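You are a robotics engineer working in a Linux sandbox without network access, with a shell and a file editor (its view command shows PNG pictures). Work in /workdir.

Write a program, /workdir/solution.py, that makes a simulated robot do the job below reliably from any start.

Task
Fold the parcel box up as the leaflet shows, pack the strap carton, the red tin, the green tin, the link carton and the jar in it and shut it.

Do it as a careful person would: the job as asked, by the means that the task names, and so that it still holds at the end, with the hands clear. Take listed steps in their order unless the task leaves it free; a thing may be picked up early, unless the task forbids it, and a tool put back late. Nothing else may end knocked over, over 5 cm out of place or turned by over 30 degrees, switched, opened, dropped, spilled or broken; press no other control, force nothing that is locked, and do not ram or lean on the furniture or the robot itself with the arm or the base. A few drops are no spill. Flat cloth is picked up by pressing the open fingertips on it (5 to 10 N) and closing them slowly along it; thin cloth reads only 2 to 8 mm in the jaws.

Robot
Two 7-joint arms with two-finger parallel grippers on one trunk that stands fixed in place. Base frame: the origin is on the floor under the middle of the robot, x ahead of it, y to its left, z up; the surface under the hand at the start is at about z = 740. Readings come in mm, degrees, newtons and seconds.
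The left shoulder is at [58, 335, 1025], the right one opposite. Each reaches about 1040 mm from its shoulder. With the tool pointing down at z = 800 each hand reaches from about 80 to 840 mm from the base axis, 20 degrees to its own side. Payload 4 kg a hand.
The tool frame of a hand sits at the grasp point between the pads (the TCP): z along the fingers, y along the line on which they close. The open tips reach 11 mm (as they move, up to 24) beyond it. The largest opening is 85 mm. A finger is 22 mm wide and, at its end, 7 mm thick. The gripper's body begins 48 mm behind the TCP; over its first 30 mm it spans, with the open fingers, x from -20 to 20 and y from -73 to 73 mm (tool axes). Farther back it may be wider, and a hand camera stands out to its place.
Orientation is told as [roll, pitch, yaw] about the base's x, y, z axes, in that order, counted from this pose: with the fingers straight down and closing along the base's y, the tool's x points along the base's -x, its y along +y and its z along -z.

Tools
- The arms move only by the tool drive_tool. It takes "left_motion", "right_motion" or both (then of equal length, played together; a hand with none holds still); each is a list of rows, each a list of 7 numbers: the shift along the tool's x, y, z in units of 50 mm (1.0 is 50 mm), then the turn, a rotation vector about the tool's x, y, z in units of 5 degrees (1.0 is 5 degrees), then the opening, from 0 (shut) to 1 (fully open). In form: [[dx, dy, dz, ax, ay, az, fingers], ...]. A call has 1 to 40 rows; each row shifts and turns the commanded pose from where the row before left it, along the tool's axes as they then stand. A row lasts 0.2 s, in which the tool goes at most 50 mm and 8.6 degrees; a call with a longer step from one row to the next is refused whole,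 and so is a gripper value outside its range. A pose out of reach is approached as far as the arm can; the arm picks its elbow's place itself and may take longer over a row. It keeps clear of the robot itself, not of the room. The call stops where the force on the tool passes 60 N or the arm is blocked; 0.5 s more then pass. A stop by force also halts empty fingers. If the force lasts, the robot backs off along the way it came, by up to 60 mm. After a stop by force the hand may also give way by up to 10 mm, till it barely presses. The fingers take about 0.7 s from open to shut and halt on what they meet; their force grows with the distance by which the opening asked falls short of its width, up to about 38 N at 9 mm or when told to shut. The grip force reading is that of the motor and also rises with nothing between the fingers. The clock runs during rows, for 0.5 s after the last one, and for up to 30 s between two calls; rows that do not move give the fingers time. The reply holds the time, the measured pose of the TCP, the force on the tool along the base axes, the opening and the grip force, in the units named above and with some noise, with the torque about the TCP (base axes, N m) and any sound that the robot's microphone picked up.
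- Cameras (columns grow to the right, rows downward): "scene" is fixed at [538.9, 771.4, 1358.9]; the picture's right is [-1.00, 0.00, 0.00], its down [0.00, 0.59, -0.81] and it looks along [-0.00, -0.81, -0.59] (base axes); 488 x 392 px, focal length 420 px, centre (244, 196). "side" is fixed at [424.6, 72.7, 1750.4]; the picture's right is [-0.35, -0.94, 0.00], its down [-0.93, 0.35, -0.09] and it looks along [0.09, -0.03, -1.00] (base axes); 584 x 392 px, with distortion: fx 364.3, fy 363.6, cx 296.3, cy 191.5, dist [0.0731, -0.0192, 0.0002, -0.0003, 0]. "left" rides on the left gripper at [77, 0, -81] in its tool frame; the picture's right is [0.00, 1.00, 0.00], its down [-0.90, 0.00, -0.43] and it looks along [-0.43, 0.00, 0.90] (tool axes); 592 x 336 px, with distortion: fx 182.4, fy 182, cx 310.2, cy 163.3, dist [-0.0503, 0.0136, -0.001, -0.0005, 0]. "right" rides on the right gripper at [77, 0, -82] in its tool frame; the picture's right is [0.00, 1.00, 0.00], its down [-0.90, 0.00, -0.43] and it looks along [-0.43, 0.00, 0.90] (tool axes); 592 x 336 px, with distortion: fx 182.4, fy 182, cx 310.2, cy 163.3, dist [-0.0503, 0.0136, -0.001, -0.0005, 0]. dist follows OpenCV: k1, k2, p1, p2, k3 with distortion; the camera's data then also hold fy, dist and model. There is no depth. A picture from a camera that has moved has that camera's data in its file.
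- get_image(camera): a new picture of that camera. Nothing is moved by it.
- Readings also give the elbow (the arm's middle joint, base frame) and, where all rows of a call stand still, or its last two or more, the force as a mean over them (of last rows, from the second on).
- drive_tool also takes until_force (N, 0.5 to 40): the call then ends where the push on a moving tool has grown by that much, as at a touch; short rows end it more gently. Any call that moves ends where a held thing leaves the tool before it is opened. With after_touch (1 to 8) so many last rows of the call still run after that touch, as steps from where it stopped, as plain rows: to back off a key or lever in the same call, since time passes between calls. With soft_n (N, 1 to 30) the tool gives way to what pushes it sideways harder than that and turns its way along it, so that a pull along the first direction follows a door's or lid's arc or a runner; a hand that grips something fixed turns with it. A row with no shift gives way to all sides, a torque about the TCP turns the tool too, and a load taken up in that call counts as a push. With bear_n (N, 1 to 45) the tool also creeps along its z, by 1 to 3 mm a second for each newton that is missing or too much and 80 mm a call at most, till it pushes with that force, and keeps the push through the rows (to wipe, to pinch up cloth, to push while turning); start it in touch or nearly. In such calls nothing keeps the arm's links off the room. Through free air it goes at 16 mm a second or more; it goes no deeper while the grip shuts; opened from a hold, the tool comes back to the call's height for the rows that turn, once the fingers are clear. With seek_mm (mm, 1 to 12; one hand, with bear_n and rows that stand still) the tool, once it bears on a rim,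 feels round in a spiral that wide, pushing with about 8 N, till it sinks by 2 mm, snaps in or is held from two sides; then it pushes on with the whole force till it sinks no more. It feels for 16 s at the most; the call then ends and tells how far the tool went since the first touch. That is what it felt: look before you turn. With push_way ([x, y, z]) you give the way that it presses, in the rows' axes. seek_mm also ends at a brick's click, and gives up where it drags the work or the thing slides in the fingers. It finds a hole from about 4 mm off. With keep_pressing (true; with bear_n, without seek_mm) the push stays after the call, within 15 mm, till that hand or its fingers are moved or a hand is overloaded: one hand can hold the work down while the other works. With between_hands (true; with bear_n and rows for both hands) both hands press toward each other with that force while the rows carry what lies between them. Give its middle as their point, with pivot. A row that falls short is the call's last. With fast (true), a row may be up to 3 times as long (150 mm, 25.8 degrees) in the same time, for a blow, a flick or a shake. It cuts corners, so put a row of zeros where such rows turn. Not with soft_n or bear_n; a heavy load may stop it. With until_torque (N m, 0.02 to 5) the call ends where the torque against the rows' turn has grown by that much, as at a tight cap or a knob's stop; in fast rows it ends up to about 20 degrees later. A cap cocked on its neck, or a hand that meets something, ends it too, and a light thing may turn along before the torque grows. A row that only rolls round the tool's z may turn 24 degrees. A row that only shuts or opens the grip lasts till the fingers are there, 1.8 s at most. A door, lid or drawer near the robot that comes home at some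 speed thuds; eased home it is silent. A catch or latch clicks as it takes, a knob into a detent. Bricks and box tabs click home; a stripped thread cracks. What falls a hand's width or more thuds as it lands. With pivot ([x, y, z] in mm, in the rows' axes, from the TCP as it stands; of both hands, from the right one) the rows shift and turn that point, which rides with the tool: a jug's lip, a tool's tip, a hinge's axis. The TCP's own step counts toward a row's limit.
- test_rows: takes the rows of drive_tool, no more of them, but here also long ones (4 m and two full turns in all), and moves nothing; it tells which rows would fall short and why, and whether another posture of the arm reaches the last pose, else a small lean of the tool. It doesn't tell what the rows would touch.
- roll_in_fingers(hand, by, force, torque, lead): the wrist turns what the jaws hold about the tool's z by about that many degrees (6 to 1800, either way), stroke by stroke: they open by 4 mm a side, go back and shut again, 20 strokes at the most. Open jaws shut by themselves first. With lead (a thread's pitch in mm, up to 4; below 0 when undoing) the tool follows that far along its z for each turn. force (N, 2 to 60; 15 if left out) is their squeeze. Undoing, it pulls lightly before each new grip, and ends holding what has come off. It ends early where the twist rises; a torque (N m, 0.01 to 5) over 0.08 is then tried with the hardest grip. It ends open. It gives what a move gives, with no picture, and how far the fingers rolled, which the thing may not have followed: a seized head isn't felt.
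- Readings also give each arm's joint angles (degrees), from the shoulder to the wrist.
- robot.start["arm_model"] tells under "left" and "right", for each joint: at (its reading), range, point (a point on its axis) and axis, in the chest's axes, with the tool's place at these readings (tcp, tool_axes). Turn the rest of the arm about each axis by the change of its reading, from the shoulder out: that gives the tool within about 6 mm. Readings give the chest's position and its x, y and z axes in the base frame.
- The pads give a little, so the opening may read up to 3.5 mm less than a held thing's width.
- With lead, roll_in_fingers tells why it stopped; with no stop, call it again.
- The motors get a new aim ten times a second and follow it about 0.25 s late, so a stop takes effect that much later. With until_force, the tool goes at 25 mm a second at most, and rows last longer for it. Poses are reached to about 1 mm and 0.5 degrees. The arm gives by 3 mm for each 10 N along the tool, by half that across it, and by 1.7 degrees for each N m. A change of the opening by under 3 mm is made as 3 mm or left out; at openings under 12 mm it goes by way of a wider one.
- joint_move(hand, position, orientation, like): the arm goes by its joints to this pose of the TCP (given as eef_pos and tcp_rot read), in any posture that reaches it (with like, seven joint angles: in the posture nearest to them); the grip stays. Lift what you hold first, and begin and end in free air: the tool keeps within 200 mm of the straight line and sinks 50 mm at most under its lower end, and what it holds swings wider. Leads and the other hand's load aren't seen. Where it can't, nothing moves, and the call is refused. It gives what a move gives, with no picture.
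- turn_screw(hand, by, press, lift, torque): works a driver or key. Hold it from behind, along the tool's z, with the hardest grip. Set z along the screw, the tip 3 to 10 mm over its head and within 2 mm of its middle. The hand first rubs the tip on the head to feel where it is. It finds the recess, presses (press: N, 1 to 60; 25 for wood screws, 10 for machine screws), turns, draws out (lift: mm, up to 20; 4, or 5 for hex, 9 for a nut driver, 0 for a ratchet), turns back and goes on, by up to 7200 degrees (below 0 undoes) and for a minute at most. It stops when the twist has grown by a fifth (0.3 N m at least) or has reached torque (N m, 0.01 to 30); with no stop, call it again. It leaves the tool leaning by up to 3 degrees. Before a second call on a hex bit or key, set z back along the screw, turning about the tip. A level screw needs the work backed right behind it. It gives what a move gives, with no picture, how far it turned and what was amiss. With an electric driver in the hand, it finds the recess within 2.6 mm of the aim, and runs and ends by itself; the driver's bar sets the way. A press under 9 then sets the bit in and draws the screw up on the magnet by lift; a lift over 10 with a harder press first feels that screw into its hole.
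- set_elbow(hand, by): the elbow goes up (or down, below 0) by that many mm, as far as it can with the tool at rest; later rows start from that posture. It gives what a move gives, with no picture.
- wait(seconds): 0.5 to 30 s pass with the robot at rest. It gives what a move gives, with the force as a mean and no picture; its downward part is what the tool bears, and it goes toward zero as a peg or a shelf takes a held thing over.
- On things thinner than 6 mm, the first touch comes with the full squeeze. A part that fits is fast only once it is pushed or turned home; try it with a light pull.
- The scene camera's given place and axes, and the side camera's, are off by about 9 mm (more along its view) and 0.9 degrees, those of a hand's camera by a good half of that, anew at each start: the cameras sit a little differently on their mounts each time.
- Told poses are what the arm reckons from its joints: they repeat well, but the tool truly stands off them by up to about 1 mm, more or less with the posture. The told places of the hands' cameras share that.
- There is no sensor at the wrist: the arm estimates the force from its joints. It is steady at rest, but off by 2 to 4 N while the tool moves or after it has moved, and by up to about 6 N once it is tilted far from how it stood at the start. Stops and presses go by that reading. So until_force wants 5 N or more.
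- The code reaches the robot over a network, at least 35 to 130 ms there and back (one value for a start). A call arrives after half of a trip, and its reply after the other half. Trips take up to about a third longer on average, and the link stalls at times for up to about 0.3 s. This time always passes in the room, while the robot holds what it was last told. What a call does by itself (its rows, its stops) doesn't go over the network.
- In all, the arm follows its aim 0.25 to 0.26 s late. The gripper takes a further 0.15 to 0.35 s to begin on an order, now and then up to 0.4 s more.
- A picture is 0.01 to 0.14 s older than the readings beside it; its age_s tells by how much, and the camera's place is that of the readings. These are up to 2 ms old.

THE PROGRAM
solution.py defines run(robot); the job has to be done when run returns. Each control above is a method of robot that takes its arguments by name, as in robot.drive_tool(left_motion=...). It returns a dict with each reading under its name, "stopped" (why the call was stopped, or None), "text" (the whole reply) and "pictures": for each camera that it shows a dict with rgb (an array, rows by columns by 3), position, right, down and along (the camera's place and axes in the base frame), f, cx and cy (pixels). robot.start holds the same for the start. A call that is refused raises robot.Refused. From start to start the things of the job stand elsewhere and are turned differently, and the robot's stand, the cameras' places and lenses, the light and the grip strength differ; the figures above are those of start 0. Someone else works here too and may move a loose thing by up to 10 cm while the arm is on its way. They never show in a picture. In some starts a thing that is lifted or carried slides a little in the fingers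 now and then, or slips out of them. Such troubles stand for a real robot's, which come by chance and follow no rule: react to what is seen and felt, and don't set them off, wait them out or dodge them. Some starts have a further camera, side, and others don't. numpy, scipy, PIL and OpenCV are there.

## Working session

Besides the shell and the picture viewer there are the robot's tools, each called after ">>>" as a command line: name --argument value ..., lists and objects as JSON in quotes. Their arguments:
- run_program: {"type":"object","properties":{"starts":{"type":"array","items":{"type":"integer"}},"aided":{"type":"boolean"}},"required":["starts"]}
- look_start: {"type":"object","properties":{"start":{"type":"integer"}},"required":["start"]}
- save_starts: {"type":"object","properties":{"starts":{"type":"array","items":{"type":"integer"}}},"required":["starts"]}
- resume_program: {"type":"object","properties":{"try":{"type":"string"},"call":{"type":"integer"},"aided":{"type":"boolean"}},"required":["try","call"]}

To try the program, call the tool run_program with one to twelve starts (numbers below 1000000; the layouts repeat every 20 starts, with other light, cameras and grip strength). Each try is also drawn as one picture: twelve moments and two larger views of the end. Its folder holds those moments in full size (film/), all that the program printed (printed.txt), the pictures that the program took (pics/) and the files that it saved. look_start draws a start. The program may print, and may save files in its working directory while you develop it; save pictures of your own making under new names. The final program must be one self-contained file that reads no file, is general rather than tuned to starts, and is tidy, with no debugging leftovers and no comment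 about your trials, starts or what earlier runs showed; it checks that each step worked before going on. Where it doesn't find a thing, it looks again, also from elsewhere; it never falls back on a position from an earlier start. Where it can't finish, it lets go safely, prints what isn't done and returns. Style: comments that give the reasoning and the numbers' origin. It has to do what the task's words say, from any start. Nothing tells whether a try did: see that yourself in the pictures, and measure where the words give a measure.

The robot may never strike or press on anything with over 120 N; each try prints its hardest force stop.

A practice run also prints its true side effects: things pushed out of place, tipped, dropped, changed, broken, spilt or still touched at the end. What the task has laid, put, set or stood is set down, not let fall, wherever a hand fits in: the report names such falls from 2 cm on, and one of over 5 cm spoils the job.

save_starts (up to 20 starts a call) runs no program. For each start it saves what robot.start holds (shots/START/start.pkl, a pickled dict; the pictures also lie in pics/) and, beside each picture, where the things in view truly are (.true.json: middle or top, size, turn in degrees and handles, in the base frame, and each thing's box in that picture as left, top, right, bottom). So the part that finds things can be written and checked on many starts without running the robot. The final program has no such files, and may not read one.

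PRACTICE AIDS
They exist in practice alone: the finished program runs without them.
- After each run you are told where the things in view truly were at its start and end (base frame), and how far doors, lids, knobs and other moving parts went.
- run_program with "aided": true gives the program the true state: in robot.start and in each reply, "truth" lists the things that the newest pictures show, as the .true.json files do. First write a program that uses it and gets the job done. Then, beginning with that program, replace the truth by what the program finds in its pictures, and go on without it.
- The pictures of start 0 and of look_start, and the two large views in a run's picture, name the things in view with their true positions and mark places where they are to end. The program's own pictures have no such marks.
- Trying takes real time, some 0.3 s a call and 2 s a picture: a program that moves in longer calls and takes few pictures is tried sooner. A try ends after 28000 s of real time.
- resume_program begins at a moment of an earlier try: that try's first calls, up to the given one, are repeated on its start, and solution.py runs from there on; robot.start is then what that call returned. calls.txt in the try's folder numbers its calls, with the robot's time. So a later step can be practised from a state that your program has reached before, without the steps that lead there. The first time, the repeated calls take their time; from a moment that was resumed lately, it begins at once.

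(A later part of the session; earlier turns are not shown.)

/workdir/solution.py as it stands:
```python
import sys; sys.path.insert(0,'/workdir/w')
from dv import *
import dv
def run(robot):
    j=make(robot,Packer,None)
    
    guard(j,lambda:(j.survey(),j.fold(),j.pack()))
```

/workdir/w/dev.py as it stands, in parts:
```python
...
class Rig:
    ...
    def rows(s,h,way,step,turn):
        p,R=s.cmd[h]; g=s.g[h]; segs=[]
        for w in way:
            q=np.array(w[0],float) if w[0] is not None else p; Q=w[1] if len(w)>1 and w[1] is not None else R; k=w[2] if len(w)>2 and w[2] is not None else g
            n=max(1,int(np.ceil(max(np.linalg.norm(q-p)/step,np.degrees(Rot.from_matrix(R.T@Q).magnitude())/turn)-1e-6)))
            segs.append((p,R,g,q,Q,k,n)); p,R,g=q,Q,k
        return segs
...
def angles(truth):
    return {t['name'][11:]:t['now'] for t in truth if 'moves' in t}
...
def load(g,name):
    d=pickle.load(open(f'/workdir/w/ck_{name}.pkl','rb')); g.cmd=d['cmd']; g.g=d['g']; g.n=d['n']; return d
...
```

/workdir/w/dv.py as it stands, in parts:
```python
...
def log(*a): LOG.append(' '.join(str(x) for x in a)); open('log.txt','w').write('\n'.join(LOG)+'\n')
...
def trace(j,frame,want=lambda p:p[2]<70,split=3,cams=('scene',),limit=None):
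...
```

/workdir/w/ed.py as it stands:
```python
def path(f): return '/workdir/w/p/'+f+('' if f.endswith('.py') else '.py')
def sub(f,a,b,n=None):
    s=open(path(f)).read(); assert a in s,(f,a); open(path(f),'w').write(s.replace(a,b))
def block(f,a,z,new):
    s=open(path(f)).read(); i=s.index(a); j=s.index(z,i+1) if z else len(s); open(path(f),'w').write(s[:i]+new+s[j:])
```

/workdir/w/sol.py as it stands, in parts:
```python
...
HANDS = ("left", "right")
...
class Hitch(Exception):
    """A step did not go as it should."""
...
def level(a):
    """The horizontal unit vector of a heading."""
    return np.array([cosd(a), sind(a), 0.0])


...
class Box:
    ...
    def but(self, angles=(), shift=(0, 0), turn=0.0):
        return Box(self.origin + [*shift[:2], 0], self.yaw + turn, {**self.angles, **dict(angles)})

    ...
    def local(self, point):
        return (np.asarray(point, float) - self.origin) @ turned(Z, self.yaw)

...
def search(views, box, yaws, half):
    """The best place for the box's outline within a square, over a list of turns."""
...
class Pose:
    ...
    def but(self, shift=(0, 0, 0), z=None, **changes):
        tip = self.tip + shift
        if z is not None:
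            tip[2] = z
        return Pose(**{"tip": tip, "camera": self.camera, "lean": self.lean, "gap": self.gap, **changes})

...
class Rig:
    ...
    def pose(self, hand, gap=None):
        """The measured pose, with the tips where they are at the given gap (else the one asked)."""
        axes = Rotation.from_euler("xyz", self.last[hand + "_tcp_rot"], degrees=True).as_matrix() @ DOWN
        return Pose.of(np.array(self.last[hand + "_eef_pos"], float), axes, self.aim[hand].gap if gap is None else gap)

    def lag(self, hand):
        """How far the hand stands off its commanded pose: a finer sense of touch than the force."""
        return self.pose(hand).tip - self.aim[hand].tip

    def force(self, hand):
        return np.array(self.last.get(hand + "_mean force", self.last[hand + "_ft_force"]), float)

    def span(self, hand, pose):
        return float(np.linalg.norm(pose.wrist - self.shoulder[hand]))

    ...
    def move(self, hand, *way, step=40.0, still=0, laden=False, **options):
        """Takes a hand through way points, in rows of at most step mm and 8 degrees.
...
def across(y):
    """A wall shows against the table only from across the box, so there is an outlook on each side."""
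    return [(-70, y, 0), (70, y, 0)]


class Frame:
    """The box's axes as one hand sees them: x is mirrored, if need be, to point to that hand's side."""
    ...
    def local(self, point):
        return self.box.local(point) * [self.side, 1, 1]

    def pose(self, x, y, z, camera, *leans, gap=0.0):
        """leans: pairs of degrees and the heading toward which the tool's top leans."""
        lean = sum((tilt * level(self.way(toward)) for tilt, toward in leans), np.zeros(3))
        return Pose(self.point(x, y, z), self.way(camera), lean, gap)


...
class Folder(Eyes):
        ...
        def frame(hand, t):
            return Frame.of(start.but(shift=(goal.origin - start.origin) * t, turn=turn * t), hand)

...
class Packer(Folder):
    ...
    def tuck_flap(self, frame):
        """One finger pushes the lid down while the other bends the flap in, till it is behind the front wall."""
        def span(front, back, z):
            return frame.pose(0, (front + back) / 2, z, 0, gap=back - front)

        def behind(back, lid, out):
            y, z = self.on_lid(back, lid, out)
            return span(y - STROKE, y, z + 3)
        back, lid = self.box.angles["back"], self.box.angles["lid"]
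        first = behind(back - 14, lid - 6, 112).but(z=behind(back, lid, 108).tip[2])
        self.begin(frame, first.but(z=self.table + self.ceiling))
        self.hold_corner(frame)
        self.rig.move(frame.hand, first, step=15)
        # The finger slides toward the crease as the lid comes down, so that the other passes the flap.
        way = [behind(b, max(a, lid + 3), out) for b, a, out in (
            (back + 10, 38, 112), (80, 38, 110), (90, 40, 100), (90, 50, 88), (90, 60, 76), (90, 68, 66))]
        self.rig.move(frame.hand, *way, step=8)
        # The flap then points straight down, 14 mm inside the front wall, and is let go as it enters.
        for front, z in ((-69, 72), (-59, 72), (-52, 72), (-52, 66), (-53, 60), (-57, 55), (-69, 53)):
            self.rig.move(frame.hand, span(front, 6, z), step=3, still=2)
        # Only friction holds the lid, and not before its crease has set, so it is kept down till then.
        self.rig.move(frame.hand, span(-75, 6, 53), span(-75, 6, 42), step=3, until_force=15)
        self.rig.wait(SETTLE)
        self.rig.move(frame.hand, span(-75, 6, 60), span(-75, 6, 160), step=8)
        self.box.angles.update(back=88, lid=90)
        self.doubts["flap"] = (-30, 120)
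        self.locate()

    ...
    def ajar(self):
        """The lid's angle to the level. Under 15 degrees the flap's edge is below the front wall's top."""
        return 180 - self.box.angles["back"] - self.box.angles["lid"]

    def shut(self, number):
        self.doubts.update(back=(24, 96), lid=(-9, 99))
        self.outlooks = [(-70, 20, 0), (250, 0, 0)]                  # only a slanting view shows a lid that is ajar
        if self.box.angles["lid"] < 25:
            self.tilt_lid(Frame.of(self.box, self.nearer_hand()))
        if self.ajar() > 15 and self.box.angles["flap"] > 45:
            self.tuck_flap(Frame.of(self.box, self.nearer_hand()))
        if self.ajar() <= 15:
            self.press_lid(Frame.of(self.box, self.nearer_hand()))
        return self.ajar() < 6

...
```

```bash
cd /workdir/w; grep -v "row 1$" /workdir/runs/087_start47/log.txt | sed -n '/STEP 10/,/STEP 11/p;/STEP 17/,$p' | cut -c1-170; python3 - <<'F'
import pickle,cv2,numpy as np
P=pickle.load(open('/workdir/runs/087_start40/pics.pkl','rb'))
print([(t['name'],t['centre']) for p in P[-8:] for t in p['truth'] if t['name']=='red tin'])
P=pickle.load(open('/workdir/runs/087_start47/pics.pkl','rb'))
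for i in range(len(P)-5,len(P)):
  print(i,P[i]['n'],[(t['name'][11:],t.get('now'),t['centre']) for t in P[i]['truth'] if t['name'][11:] in('lid','back wall','lid flap','')])
cv2.imwrite('a.png',np.vstack([np.hstack([P[-4]['rgb'],P[-3]['rgb']]),np.hstack([P[-2]['rgb'],P[-1]['rgb']])])[...,::-1])
J=pickle.load(open('/workdir/runs/087_start47/J.pkl','rb'))
from sol import *
b=P[-3]['box']
for n,k,d in J:
    if 508<=n<=528: print(n,k,[b.local(np.array(d[h][2])).round(1).tolist() for h in HANDS])
F
```

```text
STEP 10 call 283 t=696 folding the flap []
  pic35 n309 share 0.98 box [673.4   5.8] 88.8 err [0.1 1.4] 0.2 flap=59(63)
STEP 11 call 309 t=760 raising the back wall []
STEP 17 call 472 t=1112 packing the jar []
  find [ 549.8 -268.5] 0 err [ 0.8 -0.5] 0 tilt 0 z 0
  plan [ 549.8 -268.5] ('right', 15, 0.0, 0)
  measure pic72 [ 548.2 -268.7] 0 err [-0.8 -0.7] 0 tilt 0 z 0
  pic73 n484 share 1.00 box [542.8   4. ] 89.1 err [ 1.  -1.1] -0.1
   TXT 486 stopped in row 13 (right hand): the force on the tool changed by as much as was asked; the commanded pose now lies on the row's line, as far along as the tool 
  pic74 n490 share 1.00 box [543.5   3.8] 89.3 err [ 1.2 -0.5] -0.3 FE-=85(90)
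  inbox pic74 True off [1.7 0.5] 0 tilt 0
STEP 18 call 490 t=1144 shutting the lid []
  pic76 n506 share 1.00 box [545.4   4.5] 90.0 err [0.5 1.4] -0.0 back=48 lid=36(34)
   TXT 514 stopped in row 4 (left hand): the held thing left the tool; the commanded pose is now the measured one
   TXT 517 stopped in row 3 (left hand): the held thing left the tool; the commanded pose is now the measured one
  pic78 n532 share 0.98 box [538.5   3.5] 91.0 err [0.5 1.5] 0.0 flap=13(49) back=46 lid=57(51)
 RETRY 1
 RETRY 2
 RETRY 3
 RETRY 4
FAILED shutting the lid did not work
END 1267.6
[('red tin', [471.0, 61.0, 755.0]), ('red tin', [471.0, 61.0, 755.0]), ('red tin', [470.0, 63.0, 755.0]), ('red tin', [470.0, 63.0, 755.0]), ('red tin', [471.0, 65.0, 755.0]), ('red tin', [471.0, 65.0, 755.0]), ('red tin', [471.0, 65.0, 755.0]), ('red tin', [471.0, 65.0, 755.0])]
74 490 [('', None, [544.0, 5.0, 741.0]), ('', None, [520.0, -45.0, 755.0]), ('', None, [521.0, 55.0, 755.0]), ('', None, [572.0, 56.0, 752.0]), ('', None, [510.0, 6.0, 757.0]), ('lid flap', 62.9, [355.0, 8.0, 875.0]), ('lid', 0.5, [396.0, 7.0, 815.0])]
75 504 [('', None, [544.0, 5.0, 741.0]), ('', None, [521.0, -46.0, 755.0]), ('', None, [521.0, 54.0, 755.0]), ('', None, [571.0, 56.0, 752.0]), ('', None, [511.0, 5.0, 757.0]), ('lid flap', 63.0, [449.0, 5.0, 911.0]), ('lid', 34.1, [441.0, 5.0, 838.0])]
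76 506 [('', None, [544.0, 5.0, 741.0]), ('', None, [521.0, -46.0, 755.0]), ('', None, [521.0, 54.0, 755.0]), ('', None, [571.0, 56.0, 752.0]), ('', None, [511.0, 5.0, 757.0]), ('lid flap', 63.0, [449.0, 5.0, 911.0]), ('lid', 34.1, [441.0, 5.0, 838.0]), ('', None, [580.0, 425.0, 747.0])]
77 530 [('', None, [537.0, 4.0, 741.0]), ('', None, [515.0, -47.0, 755.0]), ('', None, [512.0, 53.0, 755.0]), ('', None, [564.0, 56.0, 752.0]), ('', None, [503.0, 4.0, 757.0]), ('lid flap', 49.0, [485.0, 3.0, 908.0]), ('lid', 51.0, [456.0, 2.0, 838.0])]
78 532 [('', None, [537.0, 4.0, 741.0]), ('', None, [515.0, -47.0, 755.0]), ('', None, [512.0, 53.0, 755.0]), ('', None, [564.0, 56.0, 752.0]), ('', None, [503.0, 4.0, 757.0]), ('lid flap', 49.0, [485.0, 3.0, 908.0]), ('lid', 51.0, [456.0, 2.0, 838.0]), ('', None, [580.0, 425.0, 747.0]), ('', None, [477.0, 461.0, 759.0])]
508 drive_tool [[-1.2, 110.4, 225.8], [-446.1, 157.0, 243.7]]
509 drive_tool [[-1.0, 110.2, 225.8], [-116.7, -65.2, 71.6]]
510 drive_tool [[-1.0, 110.5, 225.8], [-116.8, -65.2, 64.9]]
511 drive_tool [[-1.0, 110.7, 225.9], [-116.8, -65.7, 64.7]]
512 drive_tool [[-0.5, 111.1, 153.4], [-116.6, -66.1, 64.7]]
513 drive_tool [[0.8, -35.8, 84.6], [-116.5, -66.6, 64.7]]
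514 drive_tool [[1.2, -33.0, 87.1], [-117.5, -66.4, 64.9]]
515 drive_tool [[1.4, -33.3, 86.4], [-116.9, -66.8, 65.2]]
516 drive_tool [[0.9, -28.3, 88.5], [-116.6, -66.6, 65.3]]
517 drive_tool [[1.1, -24.6, 90.3], [-116.5, -66.5, 65.4]]
518 drive_tool [[1.1, -24.9, 90.0], [-116.6, -66.5, 65.4]]
519 drive_tool [[0.6, -25.5, 84.8], [-116.6, -66.5, 65.5]]
520 drive_tool [[1.0, -25.7, 78.4], [-116.5, -66.5, 65.4]]
521 drive_tool [[1.2, -27.5, 72.8], [-116.5, -66.5, 65.4]]
522 drive_tool [[1.5, -33.6, 67.4], [-116.5, -66.5, 65.4]]
523 drive_tool [[1.0, -36.1, 60.3], [-116.5, -66.3, 65.5]]
524 wait [[0.9, -36.0, 59.8], [-116.5, -66.4, 65.5]]
525 drive_tool [[1.5, -36.3, 172.7], [-116.5, -66.5, 65.4]]
526 drive_tool [[2.0, -36.6, 188.0], [-116.5, -66.5, 65.4]]
527 drive_tool [[1.7, -36.4, 187.5], [-121.9, -67.8, 92.4]]
528 drive_tool [[1.5, -36.3, 187.6], [-449.3, 156.2, 250.6]]
```

View /workdir/w/a.png

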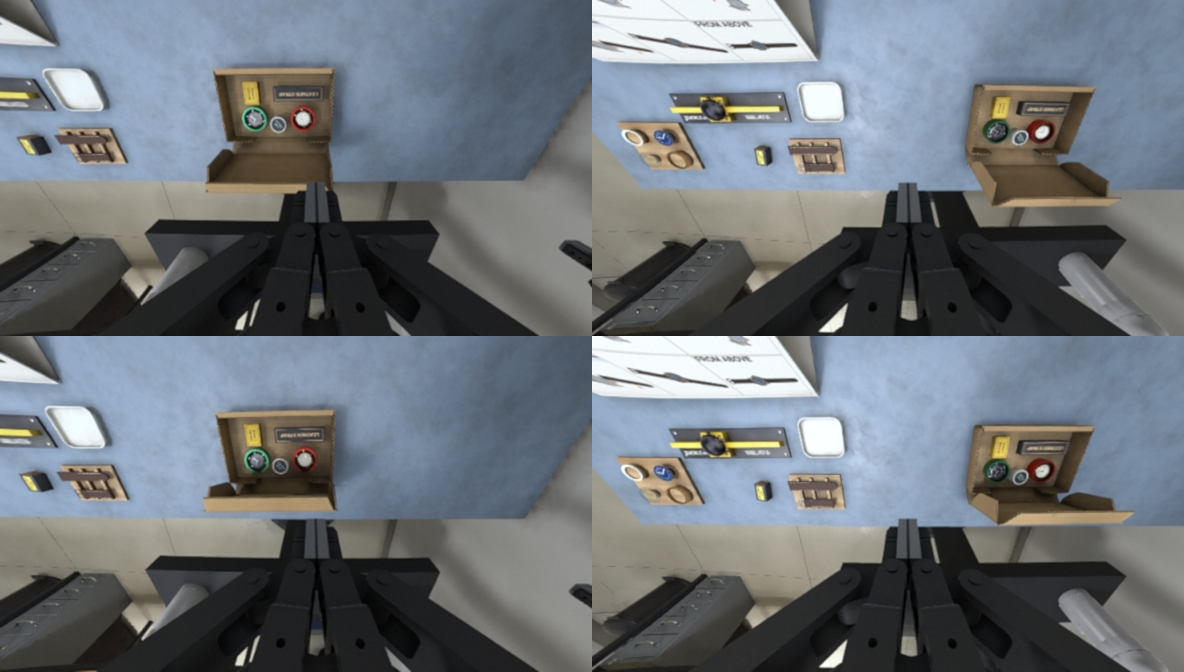

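```bash
cd /workdir/w; cat >> dv.py <<'F'
def tucktrace(j,cams=('scene',)):
    tf=j.tuck_flap
    def t2(frame):
        mv=j.rig.move; dv_hide=HIDE[:]; HIDE[:]=['back ear','front ear','side','wing']
        trace(j,frame,want=lambda p:abs(p[0])<20 and p[2]<140,split=10,cams=cams)
        try: tf(frame)
        finally: j.rig.move=mv
    j.tuck_flap=t2
F
./mk 087_start47 18 "tucktrace(j); sol.TRIES=1"
```

```text
STEP 18 call 490 t=1144 shutting the lid []
```

>>> resume_program --try "087_start47" --call 490 --aided true

```text
start 47: the program ran to its end; ended at 1147 s after 1 calls; force stops 0; side effects: none; picture: runs/088_start47/film.png
truly, at the start (base frame, mm): parcel box middle [565.0, -55.0, 741.0], turned 83.0 degrees; strap carton middle [575.0, 240.0, 749.0], turned 97.0 degrees; parcel box inside top [564.0, -55.0, 743.0], turned 83.0 degrees; red tin middle [447.0, 220.0, 752.0], turned -68.0 degrees; green tin middle [468.0, -247.0, 752.0], turned 31.0 degrees; link carton middle [745.0, -194.0, 749.0], turned 52.0 degrees; jar middle [549.0, -268.0, 754.0], turned -35.0 degrees; parcel box right back ear middle [492.0, 83.0, 741.0], turned to 0.0 degrees (shut 90.0, open 0.0); parcel box right side middle [582.0, 72.0, 741.0], turned to 0.0 degrees (shut 90.0, open 0.0); parcel box right lid wing middle [403.0, 85.0, 741.0], turned to 0.0 degrees (shut 90.0, open 0.0); parcel box right front ear middle [674.0, 60.0, 741.0], turned to -0.0 degrees (shut 90.0, open 0.0); parcel box left back ear middle [460.0, -171.0, 741.0], turned to 0.0 degrees (shut 90.0, open 0.0); parcel box back wall middle [475.0, -44.0, 741.0], turned to -0.0 degrees (shut 90.0, open 0.0); parcel box left side middle [549.0, -182.0, 741.0], turned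 to 0.0 degrees (shut 90.0, open 0.0); parcel box lid middle [391.0, -33.0, 741.0], turned to -0.0 degrees (shut 90.0, open 0.0); parcel box left lid wing middle [373.0, -150.0, 741.0], turned to 0.0 degrees (shut 90.0, open 0.0)
truly, at the end (base frame, mm): parcel box middle [544.0, 5.0, 741.0], turned 89.0 degrees; strap carton middle [568.0, -38.0, 752.0], turned 89.0 degrees; parcel box inside top [542.0, 5.0, 743.0], turned 89.0 degrees; red tin middle [520.0, -45.0, 755.0], turned -54.0 degrees; green tin middle [521.0, 55.0, 755.0], turned 11.0 degrees; link carton middle [572.0, 56.0, 752.0], turned -1.0 degrees; jar middle [510.0, 6.0, 757.0], turned 39.0 degrees; buckle strap middle [433.0, 463.0, 759.0], turned -90.0 degrees; tail strap middle [477.0, 461.0, 759.0], turned -90.0 degrees; strap rest middle [455.0, 460.0, 748.0], turned -90.0 degrees; sanding block middle [460.0, 590.0, 751.0], turned -10.0 degrees; dish middle [580.0, 425.0, 747.0], turned -90.0 degrees; deep steel case middle [572.0, 650.0, 768.0], turned -90.0 degrees; parcel box right lid wing middle [407.0, 108.0, 828.0], turned to 95.5 degrees (shut 90.0, open 0.0); parcel box left lid wing middle [403.0, -93.0, 828.0], turned to 95.0 degrees (shut 90.0, open 0.0); parcel box right back ear middle [478.0, 88.0, 763.0], turned to 85.3 degrees (shut 90.0, open 0.0)
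truly, parts that move: parcel box right back ear turns from 90 (shut) to 0 (open) degrees: 0 at the start, -27.9 to 141.2 on the way, 85.3 at the end; parcel box right side turns from 90 (shut) to 0 (open) degrees: 0 at the start, 0 to 146.5 on the way, 89.4 at the end; parcel box right lid wing turns from 90 (shut) to 0 (open) degrees: 0 at the start, 0 to 162 on the way, 95.5 at the end; parcel box right front ear turns from 90 (shut) to 0 (open) degrees: -0 at the start, -27.9 to 143.2 on the way, 89.5 at the end; parcel box left back ear turns from 90 (shut) to 0 (open) degrees: 0 at the start, -27.9 to 140.9 on the way, 85.2 at the end; parcel box back wall turns from 90 (shut) to 0 (open) degrees: -0 at the start, -0.2 to 43.4 on the way, 42.6 at the end; parcel box left side turns from 90 (shut) to 0 (open) degrees: 0 at the start, 0 to 146.5 on the way, 89.3 at the end; parcel box lid turns from 90 (shut) to 0 (open) degrees: -0 at the start, -0.6 to 14.5 on the way, 0.5 at the end
```

```bash
cd /workdir/w; ./lg | sed -E 's/ (front|top|inner)=[-0-9]+//g' | cut -c1-210
```

```text
== /workdir/runs/088_start47
END 1147.0
```

```bash
cd /workdir/w; ./mk 087_start47 18 "tucktrace(j); sol.TRIES=1; j.skip-=1"; cat /workdir/solution.py
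```

```text
STEP 18 call 490 t=1144 shutting the lid []
import sys; sys.path.insert(0,'/workdir/w')
from dv import *
import dv
def run(robot):
    j=make(robot,Packer,'/workdir/runs/087_start47/ck18.pkl')
    tucktrace(j); sol.TRIES=1; j.skip-=1
    guard(j,lambda:(j.fold(),j.pack()))
```

>>> resume_program --try "087_start47" --call 490 --aided true

```text
start 47: the program ran to its end; ended at 1271 s after 65 calls; force stops 0; side effects: none; picture: runs/089_start47/film.png
truly, at the start (base frame, mm): parcel box middle [565.0, -55.0, 741.0], turned 83.0 degrees; strap carton middle [575.0, 240.0, 749.0], turned 97.0 degrees; parcel box inside top [564.0, -55.0, 743.0], turned 83.0 degrees; red tin middle [447.0, 220.0, 752.0], turned -68.0 degrees; green tin middle [468.0, -247.0, 752.0], turned 31.0 degrees; link carton middle [745.0, -194.0, 749.0], turned 52.0 degrees; jar middle [549.0, -268.0, 754.0], turned -35.0 degrees; parcel box right back ear middle [492.0, 83.0, 741.0], turned to 0.0 degrees (shut 90.0, open 0.0); parcel box right side middle [582.0, 72.0, 741.0], turned to 0.0 degrees (shut 90.0, open 0.0); parcel box right lid wing middle [403.0, 85.0, 741.0], turned to 0.0 degrees (shut 90.0, open 0.0); parcel box right front ear middle [674.0, 60.0, 741.0], turned to -0.0 degrees (shut 90.0, open 0.0); parcel box left back ear middle [460.0, -171.0, 741.0], turned to 0.0 degrees (shut 90.0, open 0.0); parcel box back wall middle [475.0, -44.0, 741.0], turned to -0.0 degrees (shut 90.0, open 0.0); parcel box left side middle [549.0, -182.0, 741.0], turned to 0.0 degrees (shut 90.0, open 0.0); parcel box lid middle [391.0, -33.0, 741.0], turned to -0.0 degrees (shut 90.0, open 0.0); parcel box left lid wing middle [373.0,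 -150.0, 741.0], turned to 0.0 degrees (shut 90.0, open 0.0)
truly, at the end (base frame, mm): parcel box middle [541.0, 4.0, 741.0], turned 91.0 degrees; strap carton middle [568.0, -37.0, 752.0], turned 91.0 degrees; parcel box inside top [540.0, 4.0, 743.0], turned 91.0 degrees; red tin middle [519.0, -46.0, 755.0], turned -52.0 degrees; green tin middle [517.0, 54.0, 755.0], turned 13.0 degrees; link carton middle [568.0, 56.0, 752.0], turned 1.0 degrees; jar middle [507.0, 5.0, 757.0], turned 40.0 degrees; buckle strap middle [433.0, 463.0, 759.0], turned -90.0 degrees; tail strap middle [477.0, 461.0, 759.0], turned -90.0 degrees; strap rest middle [455.0, 460.0, 748.0], turned -90.0 degrees; sanding block middle [460.0, 590.0, 751.0], turned -10.0 degrees; dish middle [580.0, 425.0, 747.0], turned -90.0 degrees; deep steel case middle [572.0, 650.0, 768.0], turned -90.0 degrees; parcel box right lid wing middle [475.0, 104.0, 837.0], turned to 94.8 degrees (shut 90.0, open 0.0); parcel box left lid wing middle [477.0, -97.0, 837.0], turned to 94.4 degrees (shut 90.0, open 0.0); parcel box right back ear middle [473.0, 86.0, 763.0], turned to 86.3 degrees (shut 90.0, open 0.0)
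truly, parts that move: parcel box right back ear turns from 90 (shut) to 0 (open) degrees: 0 at the start, 0 to 86.3 on the way, 86.3 at the end; parcel box right side turns from 90 (shut) to 0 (open) degrees: 0 at the start, 0 to 89.4 on the way, 89.3 at the end; parcel box right lid wing turns from 90 (shut) to 0 (open) degrees: 0 at the start, 0 to 95.5 on the way, 94.8 at the end; parcel box right front ear turns from 90 (shut) to 0 (open) degrees: -0 at the start, -0 to -0 on the way, -0 at the end; parcel box left back ear turns from 90 (shut) to 0 (open) degrees: 0 at the start, 0 to 90.1 on the way, 86.3 at the end; parcel box back wall turns from 90 (shut) to 0 (open) degrees: -0 at the start, -0 to 90.6 on the way, 90.6 at the end; parcel box left side turns from 90 (shut) to 0 (open) degrees: 0 at the start, 0 to 89.4 on the way, 89.4 at the end; parcel box lid turns from 90 (shut) to 0 (open) degrees: -0 at the start, -0 to 85.7 on the way, 50.7 at the end
FAILED shutting the lid did not work
```

```bash
cd /workdir/w; ./lg | sed -E 's/ (front|top|inner)=[-0-9]+//g' | cut -c1-210
```

```text
== /workdir/runs/089_start47
STEP 17 call 490 t=1144 shutting the lid []
  pic1 n506 share 0.99 box [545.7   4.7] 89.7 err [0.3 1.7] 0.3 back=48 lid=36(34)
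  [ -0.   36.8 152.3] n513 r[-108.8  -63.2   42.6] F[-3.2  5.6 21.3] | [0.3 1.7 2. ] 0.3 t1 lid=37 flap=63
  [ -0.  -18.4 143.7] n515 r[-108.7  -63.4   42.7] F[-2.2  5.  20.9] | [0.3 0.7 2. ] 0.3 t1 lid=43 flap=63
  [ -0.  -36.8 125.1] n517 l[ -0.9 -35.8 126.6] F[-1.8  2.1  2.2] g85.0 r[-108.7  -63.2   42.6] F[-2.2  5.3 21. ] | [0.3 0.7 2. ] 0.3 t0 lid=50 flap=63
  [  0.  -40.1 105.2] n519 l[ -0.6 -39.4 106.4] F[-2.4  1.2  2.8] g85.0 r[-108.7  -63.3   42.6] F[-2.2  5.1 20.7] | [0.3 0.7 2. ] 0.3 t0 lid=55 flap=63
  [ -0.  -38.7  86.8] n521 l[ -1.4 -37.6  88.6] F[ 0.  -0.2  2.9] g85.0 r[-108.6  -63.4   42.6] F[-2.1  4.8 20.6] | [0.3 0.7 2. ] 0.3 t0 back=88 lid=58 flap=63
  [ -0.  -34.3  73.6] n523 l[ -1.6 -33.4  75.9] F[-1.7 -1.6  4.8] g85.0 r[-108.6  -63.5   42.6] F[-2.   4.6 20.4] | [0.3 0.7 1. ] 0.3 t0 back=90 lid=62 flap=63
  [  0.  -31.5  72. ] n526 l[ -0.1 -31.7  72. ] F[-1.8 -1.5  2.8] g74.9 r[-108.4  -63.7   43. ] F[-0.9  0.9  2.5] | [0.3 0.7 1. ] 0.3 t0 back=90 lid=68 flap=69
  [  0.  -31.5  72. ] n527 l[ -0.1 -31.7  72. ] F[-1.8 -1.5  2.8] g74.9 r[-108.4  -63.7   43. ] F[-0.9  0.9  2.5] | [0.3 0.7 1. ] 0.3 t0 back=90 lid=68 flap=69
  [  0.  -26.5  72. ] n529 l[ -0.  -26.6  71.9] F[-2.1 -3.1  1.5] g65.1 r[-108.5  -63.7   42.9] F[-0.4  1.   3.5] | [0.3 0.7 1. ] 0.3 t0 back=87 lid=72 flap=80
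  [ -0. -23.  72.] n532 l[ -0.1 -23.1  72.8] F[-1.5 -2.8  1.6] g58.4 r[-108.8  -63.6   42.9] F[-0.8  1.1  2. ] | [0.3 2.7 1. ] 0.3 t0 back=85 lid=75 flap=87
  [ -0. -23.  72.] n533 l[ -0.1 -23.1  72.8] F[-1.5 -2.8  1.6] g58.4 r[-108.8  -63.6   42.9] F[-0.8  1.1  2. ] | [0.3 2.7 1. ] 0.3 t0 back=85 lid=75 flap=87
  [ -0. -23.  66.] n535 l[ -0.2 -23.9  67.8] F[-1.3 -3.2  5.8] g58.4 r[-108.6  -63.5   43. ] F[-0.6  1.4  1.8] | [0.3 3.7 1. ] 1.3 t0 back=85 lid=78 flap=82
  [  0.  -23.5  60. ] n537 l[ -0.2 -24.7  65.7] F[-0.5 -0.3 11.7] g58.8 r[-108.7  -63.6   43. ] F[-0.8  0.7  1.3] | [-0.7  4.7  1. ] 1.3 t0 back=85 lid=79 flap=80
  [  0.  -25.5  55. ] n539 l[ -0.2 -25.6  62. ] F[-0.3  1.4 12.8] g64.8 r[-108.6  -63.6   43. ] F[-0.6  0.8  1.4] | [-0.7  4.7  1. ] 1.3 t0 back=86 lid=81 flap=68
  [  0.  -31.5  53. ] n541 l[  0.  -30.6  54.1] F[-1.1  1.1  4.7] g75.2 r[-108.7  -63.7   43. ] F[-0.7  0.8  1.4] | [-0.7  4.7  1. ] 1.3 t0 back=88 lid=85 flap=50
  [  0.  -34.5  53. ] n543 l[  0.2 -34.3  53.2] F[-1.7  1.7  3.2] g81.2 r[-108.7  -63.7   43. ] F[-0.8  1.   1.4] | [0.3 4.7 1. ] 1.3 t0 back=90 lid=84 flap=50
  [  0.  -34.5  42. ] n545 l[  0.1 -34.2  48. ] F[-0.   2.7 13. ] g83.6 r[-108.7  -63.5   43. ] F[-0.8  0.8  1.2] | [-0.7  4.7  1. ] 1.3 t0 back=91 lid=85 flap=36
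  pic20 n554 share 1.00 box [542.9   4. ] 90.7 err [0.  1.9] 0.3 flap=51(52) back=50 lid=52(51)
FAILED shutting the lid did not work
END 1271.4
```

```bash
cd /workdir/w; python3 - <<'F'
from ed import *
block('c_rig',"        for first in range(0, len(rows), 40):","        self.aim[hand] = now",
'''        other = OTHER[hand]
        for first in range(0, len(rows), 40):
            part, holding, push = rows[first:first + 40], self.aim[other], np.linalg.norm(self.force(other))
            self.last = self.robot.drive_tool(**{hand + "_motion": part}, **options)
            text = self.last["text"]
            self.clicks += text.count("click")
            stop = self.last["stopped"] or ("out of reach" in text and "a pose is out of reach")
            if not stop:
                continue
            # The robot then counts on from where the hand is. Where it does so for the other too,
            # that one no longer presses.
            row = min(int(found[1]), len(part)) if (found := re.search(r"stopped in row (\\d+)", text)) else len(part)
            self.aim[hand] = self.pose(hand, part[row - 1][6] * STROKE)
            if other + " hand" in stop or push > max(12, 2 * np.linalg.norm(self.force(other))):
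                self.aim[other] = self.pose(other)
            if "until_force" in options and "as much as was asked" in stop:
                return
            if laden or "left the tool" not in stop:
                raise Hitch(stop)
            # Card that had touched both fingers was taken for a load; both hands just go on.
            if self.aim[other] is not holding:
                self.move(other, holding, step=4, still=1)
            rest = [goal for goal, end in zip(way, ends) if end >= first + row] or way[-1:]
            return self.move(hand, *rest, step=step, still=still, **options)
''')
F
grep -c "held thing left" /workdir/runs/08[67]*/log.txt | sed 's/.*runs.//' | tr '\n' ' '; python3 - <<'F'
import glob,collections
c=collections.Counter()
for d in glob.glob('/workdir/runs/08[67]*'):
    for l in open(d+'/log.txt'):
        if l.startswith('STEP'): st=' '.join(l.split()[5:8])
        if 'TXT' in l and 'held thing left' in l: c[st]+=1
print(c)
F
./mk 087_start47 18 "tucktrace(j); sol.TRIES=1; j.skip-=1"
```

```text
086_start34/log.txt:4 086_start35/log.txt:1 086_start36/log.txt:2 086_start37/log.txt:6 086_start38/log.txt:2 086_start39/log.txt:5 087_start40/log.txt:2 087_start41/log.txt:0 087_start42/log.txt:3 087_start43/log.txt:1 087_start44/log.txt:2 087_start45/log.txt:2 087_start46/log.txt:3 087_start47/log.txt:4 Counter({'shutting the lid': 15, 'folding two ears': 6, 'folding the front': 5, 'folding a side': 3, 'folding a wing': 2, 'packing the red': 1, 'packing the link': 1, 'packing the green': 1})
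STEP 18 call 490 t=1144 shutting the lid []
```

>>> resume_program --try "087_start47" --call 490 --aided true

```text
start 47: the program ran to its end; ended at 1301 s after 76 calls; force stops 0; side effects: none; picture: runs/090_start47/film.png
truly, at the start (base frame, mm): parcel box middle [565.0, -55.0, 741.0], turned 83.0 degrees; strap carton middle [575.0, 240.0, 749.0], turned 97.0 degrees; parcel box inside top [564.0, -55.0, 743.0], turned 83.0 degrees; red tin middle [447.0, 220.0, 752.0], turned -68.0 degrees; green tin middle [468.0, -247.0, 752.0], turned 31.0 degrees; link carton middle [745.0, -194.0, 749.0], turned 52.0 degrees; jar middle [549.0, -268.0, 754.0], turned -35.0 degrees; parcel box right back ear middle [492.0, 83.0, 741.0], turned to 0.0 degrees (shut 90.0, open 0.0); parcel box right side middle [582.0, 72.0, 741.0], turned to 0.0 degrees (shut 90.0, open 0.0); parcel box right lid wing middle [403.0, 85.0, 741.0], turned to 0.0 degrees (shut 90.0, open 0.0); parcel box right front ear middle [674.0, 60.0, 741.0], turned to -0.0 degrees (shut 90.0, open 0.0); parcel box left back ear middle [460.0, -171.0, 741.0], turned to 0.0 degrees (shut 90.0, open 0.0); parcel box back wall middle [475.0, -44.0, 741.0], turned to -0.0 degrees (shut 90.0, open 0.0); parcel box left side middle [549.0, -182.0, 741.0], turned to 0.0 degrees (shut 90.0, open 0.0); parcel box lid middle [391.0, -33.0, 741.0], turned to -0.0 degrees (shut 90.0, open 0.0); parcel box left lid wing middle [373.0, -150.0, 741.0], turned to 0.0 degrees (shut 90.0, open 0.0)
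truly, at the end (base frame, mm): parcel box middle [544.0, 4.0, 741.0], turned 90.0 degrees; strap carton middle [570.0, -38.0, 752.0], turned 90.0 degrees; parcel box inside top [542.0, 4.0, 743.0], turned 90.0 degrees; red tin middle [521.0, -47.0, 755.0], turned -52.0 degrees; green tin middle [520.0, 54.0, 755.0], turned 12.0 degrees; link carton middle [571.0, 56.0, 752.0], turned 0.0 degrees; jar middle [510.0, 5.0, 757.0], turned 40.0 degrees; buckle strap middle [433.0, 463.0, 759.0], turned -90.0 degrees; tail strap middle [477.0, 461.0, 759.0], turned -90.0 degrees; strap rest middle [455.0, 460.0, 748.0], turned -90.0 degrees; sanding block middle [460.0, 590.0, 751.0], turned -10.0 degrees; dish middle [580.0, 425.0, 747.0], turned -90.0 degrees; deep steel case middle [572.0, 650.0, 768.0], turned -90.0 degrees; parcel box right back ear middle [478.0, 86.0, 763.0], turned to 89.3 degrees (shut 90.0, open 0.0); parcel box right side middle [544.0, 111.0, 763.0], turned to 89.6 degrees (shut 90.0, open 0.0); parcel box right lid wing middle [539.0, 105.0, 765.0], turned to 94.5 degrees (shut 90.0, open 0.0)
truly, parts that move: parcel box right back ear turns from 90 (shut) to 0 (open) degrees: 0 at the start, 0 to 89.3 on the way, 89.3 at the end; parcel box right side turns from 90 (shut) to 0 (open) degrees: 0 at the start, 0 to 89.6 on the way, 89.6 at the end; parcel box right lid wing turns from 90 (shut) to 0 (open) degrees: 0 at the start, 0 to 95.5 on the way, 94.5 at the end; parcel box right front ear turns from 90 (shut) to 0 (open) degrees: -0 at the start, -0 to -0 on the way, -0 at the end; parcel box left back ear turns from 90 (shut) to 0 (open) degrees: 0 at the start, 0 to 90.1 on the way, 89.3 at the end; parcel box back wall turns from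 90 (shut) to 0 (open) degrees: -0 at the start, -0 to 90.6 on the way, 87.2 at the end; parcel box left side turns from 90 (shut) to 0 (open) degrees: 0 at the start, 0 to 89.6 on the way, 89.6 at the end; parcel box lid turns from 90 (shut) to 0 (open) degrees: -0 at the start, -0 to 95.3 on the way, 95.3 at the end
```

```bash
cd /workdir/w; ./lg | sed -E 's/ (front|top|inner)=[-0-9]+//g; s/ r\[[^]]*\]/ r/' | cut -c1-210 | tail -n +8
```

```text
  [ -0.  -38.7  86.8] n522 l[ -1.  -39.   88.5] F[-2.6 -0.2  3.6] g85.0 r F[-2.   4.4 19.2] | [-0.2  0.5  2. ] 1.0 t0 back=90 lid=56 flap=63
  [ -0.  -34.3  73.6] n524 l[ -0.5 -34.3  75.7] F[-2. -0.  4.] g85.0 r F[-1.9  4.3 19.3] | [-0.2  0.5  1. ] 1.0 t0 back=90 lid=63 flap=63
  [  0.  -31.5  72. ] n527 l[ -0.  -31.5  71.9] F[-1.9  0.6  4.2] g73.1 r F[-0.2  1.4  3.1] | [-0.2 -1.5  1. ] 0.0 t0 back=90 lid=67 flap=77
  [  0.  -31.5  72. ] n528 l[ -0.  -31.5  71.9] F[-1.9  0.6  4.2] g73.1 r F[-0.2  1.4  3.1] | [-0.2 -1.5  1. ] 0.0 t0 back=90 lid=67 flap=77
  [ -0.  -26.5  72. ] n530 l[ -0.2 -27.5  72.7] F[-2.  -2.6  3.3] g64.4 r F[-0.6  1.6  3.7] | [-0.2 -1.5  1. ] 0.0 t0 back=90 lid=67 flap=91
  [ -0. -23.  72.] n533 l[ -0.2 -23.8  72.7] F[-1.5 -2.4  2.2] g58.8 r F[-0.1  1.9  2.4] | [-0.2 -1.5  1. ] 0.0 t0 back=86 lid=72 flap=100
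  [ -0. -23.  72.] n534 l[ -0.2 -23.8  72.7] F[-1.5 -2.4  2.2] g58.8 r F[-0.1  1.9  2.4] | [-0.2 -1.5  1. ] 0.0 t0 back=86 lid=72 flap=100
  [ -0. -23.  66.] n536 l[ -0.1 -24.4  68.9] F[-1.8 -3.5  5.7] g59.1 r F[0.1 2.3 2.2] | [-0.2 -0.5  1. ] 0.0 t0 back=85 lid=76 flap=97
  [  0.  -23.5  60. ] n538 l[  0.3 -25.   62.6] F[-1.9 -1.8  5.9] g59.5 r F[0.1 2.3 2.2] | [-0.2  1.5  1. ] 0.0 t0 back=86 lid=81 flap=91
  [ -0.  -25.5  55. ] n540 l[ -0.  -26.   56.1] F[-2.8  0.2  5.3] g62.6 r F[0.1 2.3 2.2] | [-0.2  1.5  1. ] 0.0 t0 back=86 lid=86 flap=91
  [  0.  -31.5  53. ] n542 l[ -0.4 -31.2  53.7] F[-2.5  1.9  2.7] g74.9 r F[0.1 2.3 2.2] | [-0.2  1.5  1. ] 0.0 t0 back=86 lid=87 flap=90
  [ -0.  -34.5  53. ] n544 l[  0.7 -34.6  53.2] F[-2.8  1.7  1.8] g81.2 r F[0.2 2.2 2.1] | [-0.2  1.5  1. ] 0.0 t0 back=86 lid=87 flap=90
  [ -0.  -34.5  42. ] n546 l[  0.3 -34.7  43.2] F[-0.9 -0.9  4. ] g81.5 r F[0.1 2.3 2.2] | [-0.2  1.5  1. ] 0.0 t0 back=87 lid=94 flap=85
   TXT 552 left hand out of reach, approached as far as the arm can: row 1
  pic20 n556 share 1.00 box [544.7   3.6] 90.4 err [0.4 0.7] -0.4 BE+=83(89) flap=70 back=87 lid=91(95)
  pic22 n565 share 1.00 box [544.8   3.7] 90.3 err [0.3 0.7] -0.3 BE+=83(89) flap=71 back=87 lid=90(95)
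END 1301.3
```

```bash
cd /workdir/w; grep "TXT 52[3-9]\|TXT 53" /workdir/runs/090_start47/log.txt; cat >> dv.py <<'F'
def forces(j,lo,hi):
    spy=j.spy; r=spy.r
    class W:
        def __getattr__(s,k):
            f=getattr(r,k)
            if not callable(f) or k=='Refused': return f
            def g(**kw):
                x=f(**kw)
                if lo<=spy.n<=hi and k!='get_image': log('   F',spy.n,[q for q in kw],*[(h[0],np.round(x[h+'_ft_force']),x.get(h+'_mean force'),round(x[h+'_eef_pos'][2],1),x[h+'_finger_gap'],x[h+'_finger_force']) for h in HANDS],x['stopped'])
                return x
            return g
    spy.r=W()
F
./mk 087_start47 18 "forces(j,510,522); sol.TRIES=1; j.skip-=1; j.press_lid=lambda f:None"
```

```text
   TXT 525 stopped in row 4 (left hand): the held thing left the tool; the commanded pose is now the measured one
   TXT 531 stopped in row 3 (left hand): the held thing left the tool; the commanded pose is now the measured one
STEP 18 call 490 t=1144 shutting the lid []
```

>>> resume_program --try "087_start47" --call 490 --aided true

```text
start 47: the program ran to its end; ended at 1267 s after 42 calls; force stops 0; side effects: none; picture: runs/091_start47/film.png
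truly, at the start (base frame, mm): parcel box middle [565.0, -55.0, 741.0], turned 83.0 degrees; strap carton middle [575.0, 240.0, 749.0], turned 97.0 degrees; parcel box inside top [564.0, -55.0, 743.0], turned 83.0 degrees; red tin middle [447.0, 220.0, 752.0], turned -68.0 degrees; green tin middle [468.0, -247.0, 752.0], turned 31.0 degrees; link carton middle [745.0, -194.0, 749.0], turned 52.0 degrees; jar middle [549.0, -268.0, 754.0], turned -35.0 degrees; parcel box right back ear middle [492.0, 83.0, 741.0], turned to 0.0 degrees (shut 90.0, open 0.0); parcel box right side middle [582.0, 72.0, 741.0], turned to 0.0 degrees (shut 90.0, open 0.0); parcel box right lid wing middle [403.0, 85.0, 741.0], turned to 0.0 degrees (shut 90.0, open 0.0); parcel box right front ear middle [674.0, 60.0, 741.0], turned to -0.0 degrees (shut 90.0, open 0.0); parcel box left back ear middle [460.0, -171.0, 741.0], turned to 0.0 degrees (shut 90.0, open 0.0); parcel box back wall middle [475.0, -44.0, 741.0], turned to -0.0 degrees (shut 90.0, open 0.0); parcel box left side middle [549.0, -182.0, 741.0], turned to 0.0 degrees (shut 90.0, open 0.0); parcel box lid middle [391.0, -33.0, 741.0], turned to -0.0 degrees (shut 90.0, open 0.0); parcel box left lid wing middle [373.0, -150.0, 741.0], turned to 0.0 degrees (shut 90.0, open 0.0)
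truly, at the end (base frame, mm): parcel box middle [545.0, 5.0, 741.0], turned 91.0 degrees; strap carton middle [571.0, -37.0, 752.0], turned 91.0 degrees; parcel box inside top [543.0, 5.0, 743.0], turned 91.0 degrees; red tin middle [522.0, -46.0, 755.0], turned -52.0 degrees; green tin middle [520.0, 54.0, 755.0], turned 13.0 degrees; link carton middle [571.0, 57.0, 752.0], turned 1.0 degrees; jar middle [511.0, 5.0, 757.0], turned 41.0 degrees; buckle strap middle [433.0, 463.0, 759.0], turned -90.0 degrees; tail strap middle [477.0, 461.0, 759.0], turned -90.0 degrees; strap rest middle [455.0, 460.0, 748.0], turned -90.0 degrees; sanding block middle [460.0, 590.0, 751.0], turned -10.0 degrees; dish middle [580.0, 425.0, 747.0], turned -90.0 degrees; deep steel case middle [572.0, 650.0, 768.0], turned -90.0 degrees; parcel box right side middle [543.0, 111.0, 763.0], turned to 89.7 degrees (shut 90.0, open 0.0); parcel box right back ear middle [478.0, 86.0, 763.0], turned to 89.3 degrees (shut 90.0, open 0.0); parcel box right lid wing middle [538.0, 105.0, 765.0], turned to 94.6 degrees (shut 90.0, open 0.0)
truly, parts that move: parcel box right back ear turns from 90 (shut) to 0 (open) degrees: 0 at the start, 0 to 89.3 on the way, 89.3 at the end; parcel box right side turns from 90 (shut) to 0 (open) degrees: 0 at the start, 0 to 89.7 on the way, 89.7 at the end; parcel box right lid wing turns from 90 (shut) to 0 (open) degrees: 0 at the start, 0 to 95.5 on the way, 94.6 at the end; parcel box right front ear turns from 90 (shut) to 0 (open) degrees: -0 at the start, -0 to -0 on the way, -0 at the end; parcel box left back ear turns from 90 (shut) to 0 (open) degrees: 0 at the start, 0 to 90.1 on the way, 89.3 at the end; parcel box back wall turns from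 90 (shut) to 0 (open) degrees: -0 at the start, -0 to 90.6 on the way, 87.3 at the end; parcel box left side turns from 90 (shut) to 0 (open) degrees: 0 at the start, 0 to 89.7 on the way, 89.7 at the end; parcel box lid turns from 90 (shut) to 0 (open) degrees: -0 at the start, -0 to 95.4 on the way, 95.4 at the end
```

```bash
cd /workdir/w; grep -v TXT /workdir/runs/091*/log.txt | sed 's/array//g; s/the commanded pose.*//' | cut -c1-240
```

```text
STEP 17 call 490 t=1144 shutting the lid []
  pic1 n507 share 0.99 box [545.5   4.2] 90.0 err [0.8 1.5] 0.0 back=48 lid=36(34)
   F 510 ['right_motion'] ('l', ([ 0., -1.,  0.]), [0.33, -0.89, 0.18], 966.2, 85.0, 0.1) ('r', ([-3., -2., 10.]), [-3.2, -2.41, 9.75], 804.9, 0.0, 18.0) None
   F 511 ['right_motion'] ('l', ([ 0., -1.,  0.]), [0.32, -0.9, 0.17], 966.4, 85.0, 0.1) ('r', ([-7., -3., 20.]), [-6.85, -3.47, 20.51], 804.9, 0.0, 18.4) None
   F 512 ['left_motion'] ('l', ([-1., -2.,  2.]), None, 895.1, 85.0, 0.0) ('r', ([-6., -3., 20.]), None, 804.8, 0.0, 18.2) None
   F 513 ['left_motion'] ('l', ([ 0., -2.,  3.]), None, 826.7, 85.0, 0.0) ('r', ([-5., -2., 20.]), None, 804.6, 0.0, 17.6) None
   F 514 ['left_motion'] ('l', ([ 0., -1.,  2.]), [-1.59, -0.09, 3.3], 828.7, 73.1, 0.6) ('r', ([-1., -1.,  3.]), [-4.53, -2.25, 19.26], 805.0, 0.0, 17.9) stopped in row 4 (left hand): the held thing left the tool; 
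   F 515 ['left_motion'] ('l', ([ 2., -1.,  2.]), [1.6, -1.29, 2.46], 825.5, 75.2, 0.3) ('r', ([-1.,  0.,  3.]), [-0.78, 0.0, 2.97], 805.1, 0.0, 17.9) None
   F 516 ['left_motion'] ('l', ([ 3., -1.,  3.]), [3.25, -0.71, 3.04], 828.5, 64.4, 3.0) ('r', ([-1.,  0.,  3.]), [-1.05, 0.06, 3.07], 805.0, 0.0, 17.8) None
   F 517 ['left_motion'] ('l', ([ 3., -0.,  4.]), [3.22, -0.46, 3.87], 829.8, 57.0, 4.0) ('r', ([-1., -0.,  3.]), [-1.12, -0.06, 2.98], 805.0, 0.0, 17.7) None
   F 518 ['left_motion'] ('l', ([ 2., -1.,  7.]), [1.8, -0.73, 6.9], 825.5, 57.7, 5.1) ('r', ([-1., -0.,  3.]), [-1.09, -0.11, 2.92], 805.0, 0.0, 18.1) None
   F 519 ['left_motion'] ('l', ([ 3., -1.,  7.]), [2.5, -0.8, 7.46], 820.3, 58.1, 6.0) ('r', ([-1., -0.,  3.]), [-1.25, -0.14, 2.91], 805.0, 0.0, 18.0) None
   F 520 ['left_motion'] ('l', ([ 0., -2.,  7.]), [0.27, -2.31, 6.87], 813.2, 63.7, 1.1) ('r', ([-1.,  0.,  3.]), [-1.08, -0.02, 2.81], 805.0, 0.0, 17.4) None
   F 521 ['left_motion'] ('l', ([ 0., -2., -0.]), [0.35, -2.21, -0.37], 806.7, 75.6, 0.2) ('r', ([-1.,  0.,  3.]), [-1.05, -0.06, 2.84], 805.0, 0.0, 18.1) None
   F 522 ['left_motion', 'until_force'] ('l', ([-1., -2.,  6.]), None, 795.1, 81.9, 1.5) ('r', ([-1.,  0.,  3.]), None, 805.0, 0.0, 17.9) None
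  pic3 n531 share 1.00 box [546.    4.1] 90.8 err [0.9 1. ] 0.2 BE+=83(89) flap=69 back=86 lid=93(95)
END 1267.0
```

```bash
cd /workdir/w; python3 - <<'F'
from ed import *
sub('c_rig','push > max(12, 2 * np.linalg.norm(self.force(other))):','push > max(12, 2 * np.linalg.norm(self.last[other + "_ft_force"])):')
block('f_pack',"        # The flap then points straight down","        # Only friction holds the lid",
'''        # The flap then points straight down, inside the front wall, and is let go as it enters.
        for front in (-69, -59):
            self.rig.move(frame.hand, span(front, 6, 72), step=3, still=2)
        for front in (-51, -46, -41):
            for z in (72, 66, 60):
                self.rig.move(frame.hand, span(front, 6, z), step=3, still=2)
            if self.rig.lag(frame.hand)[2] < 4:      # entering, it holds the hand up by 2.5 mm; on the wall, by 6
                break
        for front, z in ((-57, 55), (-69, 53)):
            self.rig.move(frame.hand, span(front, 6, z), step=3, still=2)
''')
sub('f_pack','''        if self.ajar() > 15 and self.box.angles["flap"] > 45:
''','''        if self.ajar() > 15:
''')
sub('f_pack','''        self.doubts["flap"] = (-30, 120)
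''','''        self.doubts["flap"] = (30, 120)
''')
sub('f_pack',"self.outlooks = [(-70, 20, 0), (250, 0, 0)]                  #","self.outlooks = across(20) + [(250, 0, 0)]   #")
F
cat >> dv.py <<'F'
def offset_tuck(j,dy):
    tf=j.tuck_flap; done=[]
    def t2(frame):
        if not done: j.box=j.box.but(shift=-dy*level(j.box.yaw+90)); frame=Frame(j.box,frame.side); done.append(1)
        tf(frame)
    j.tuck_flap=t2
F
./mk 087_start47 18 "tucktrace(j); offset_tuck(j,7); j.skip-=1"
```

```text
STEP 18 call 490 t=1144 shutting the lid []
```

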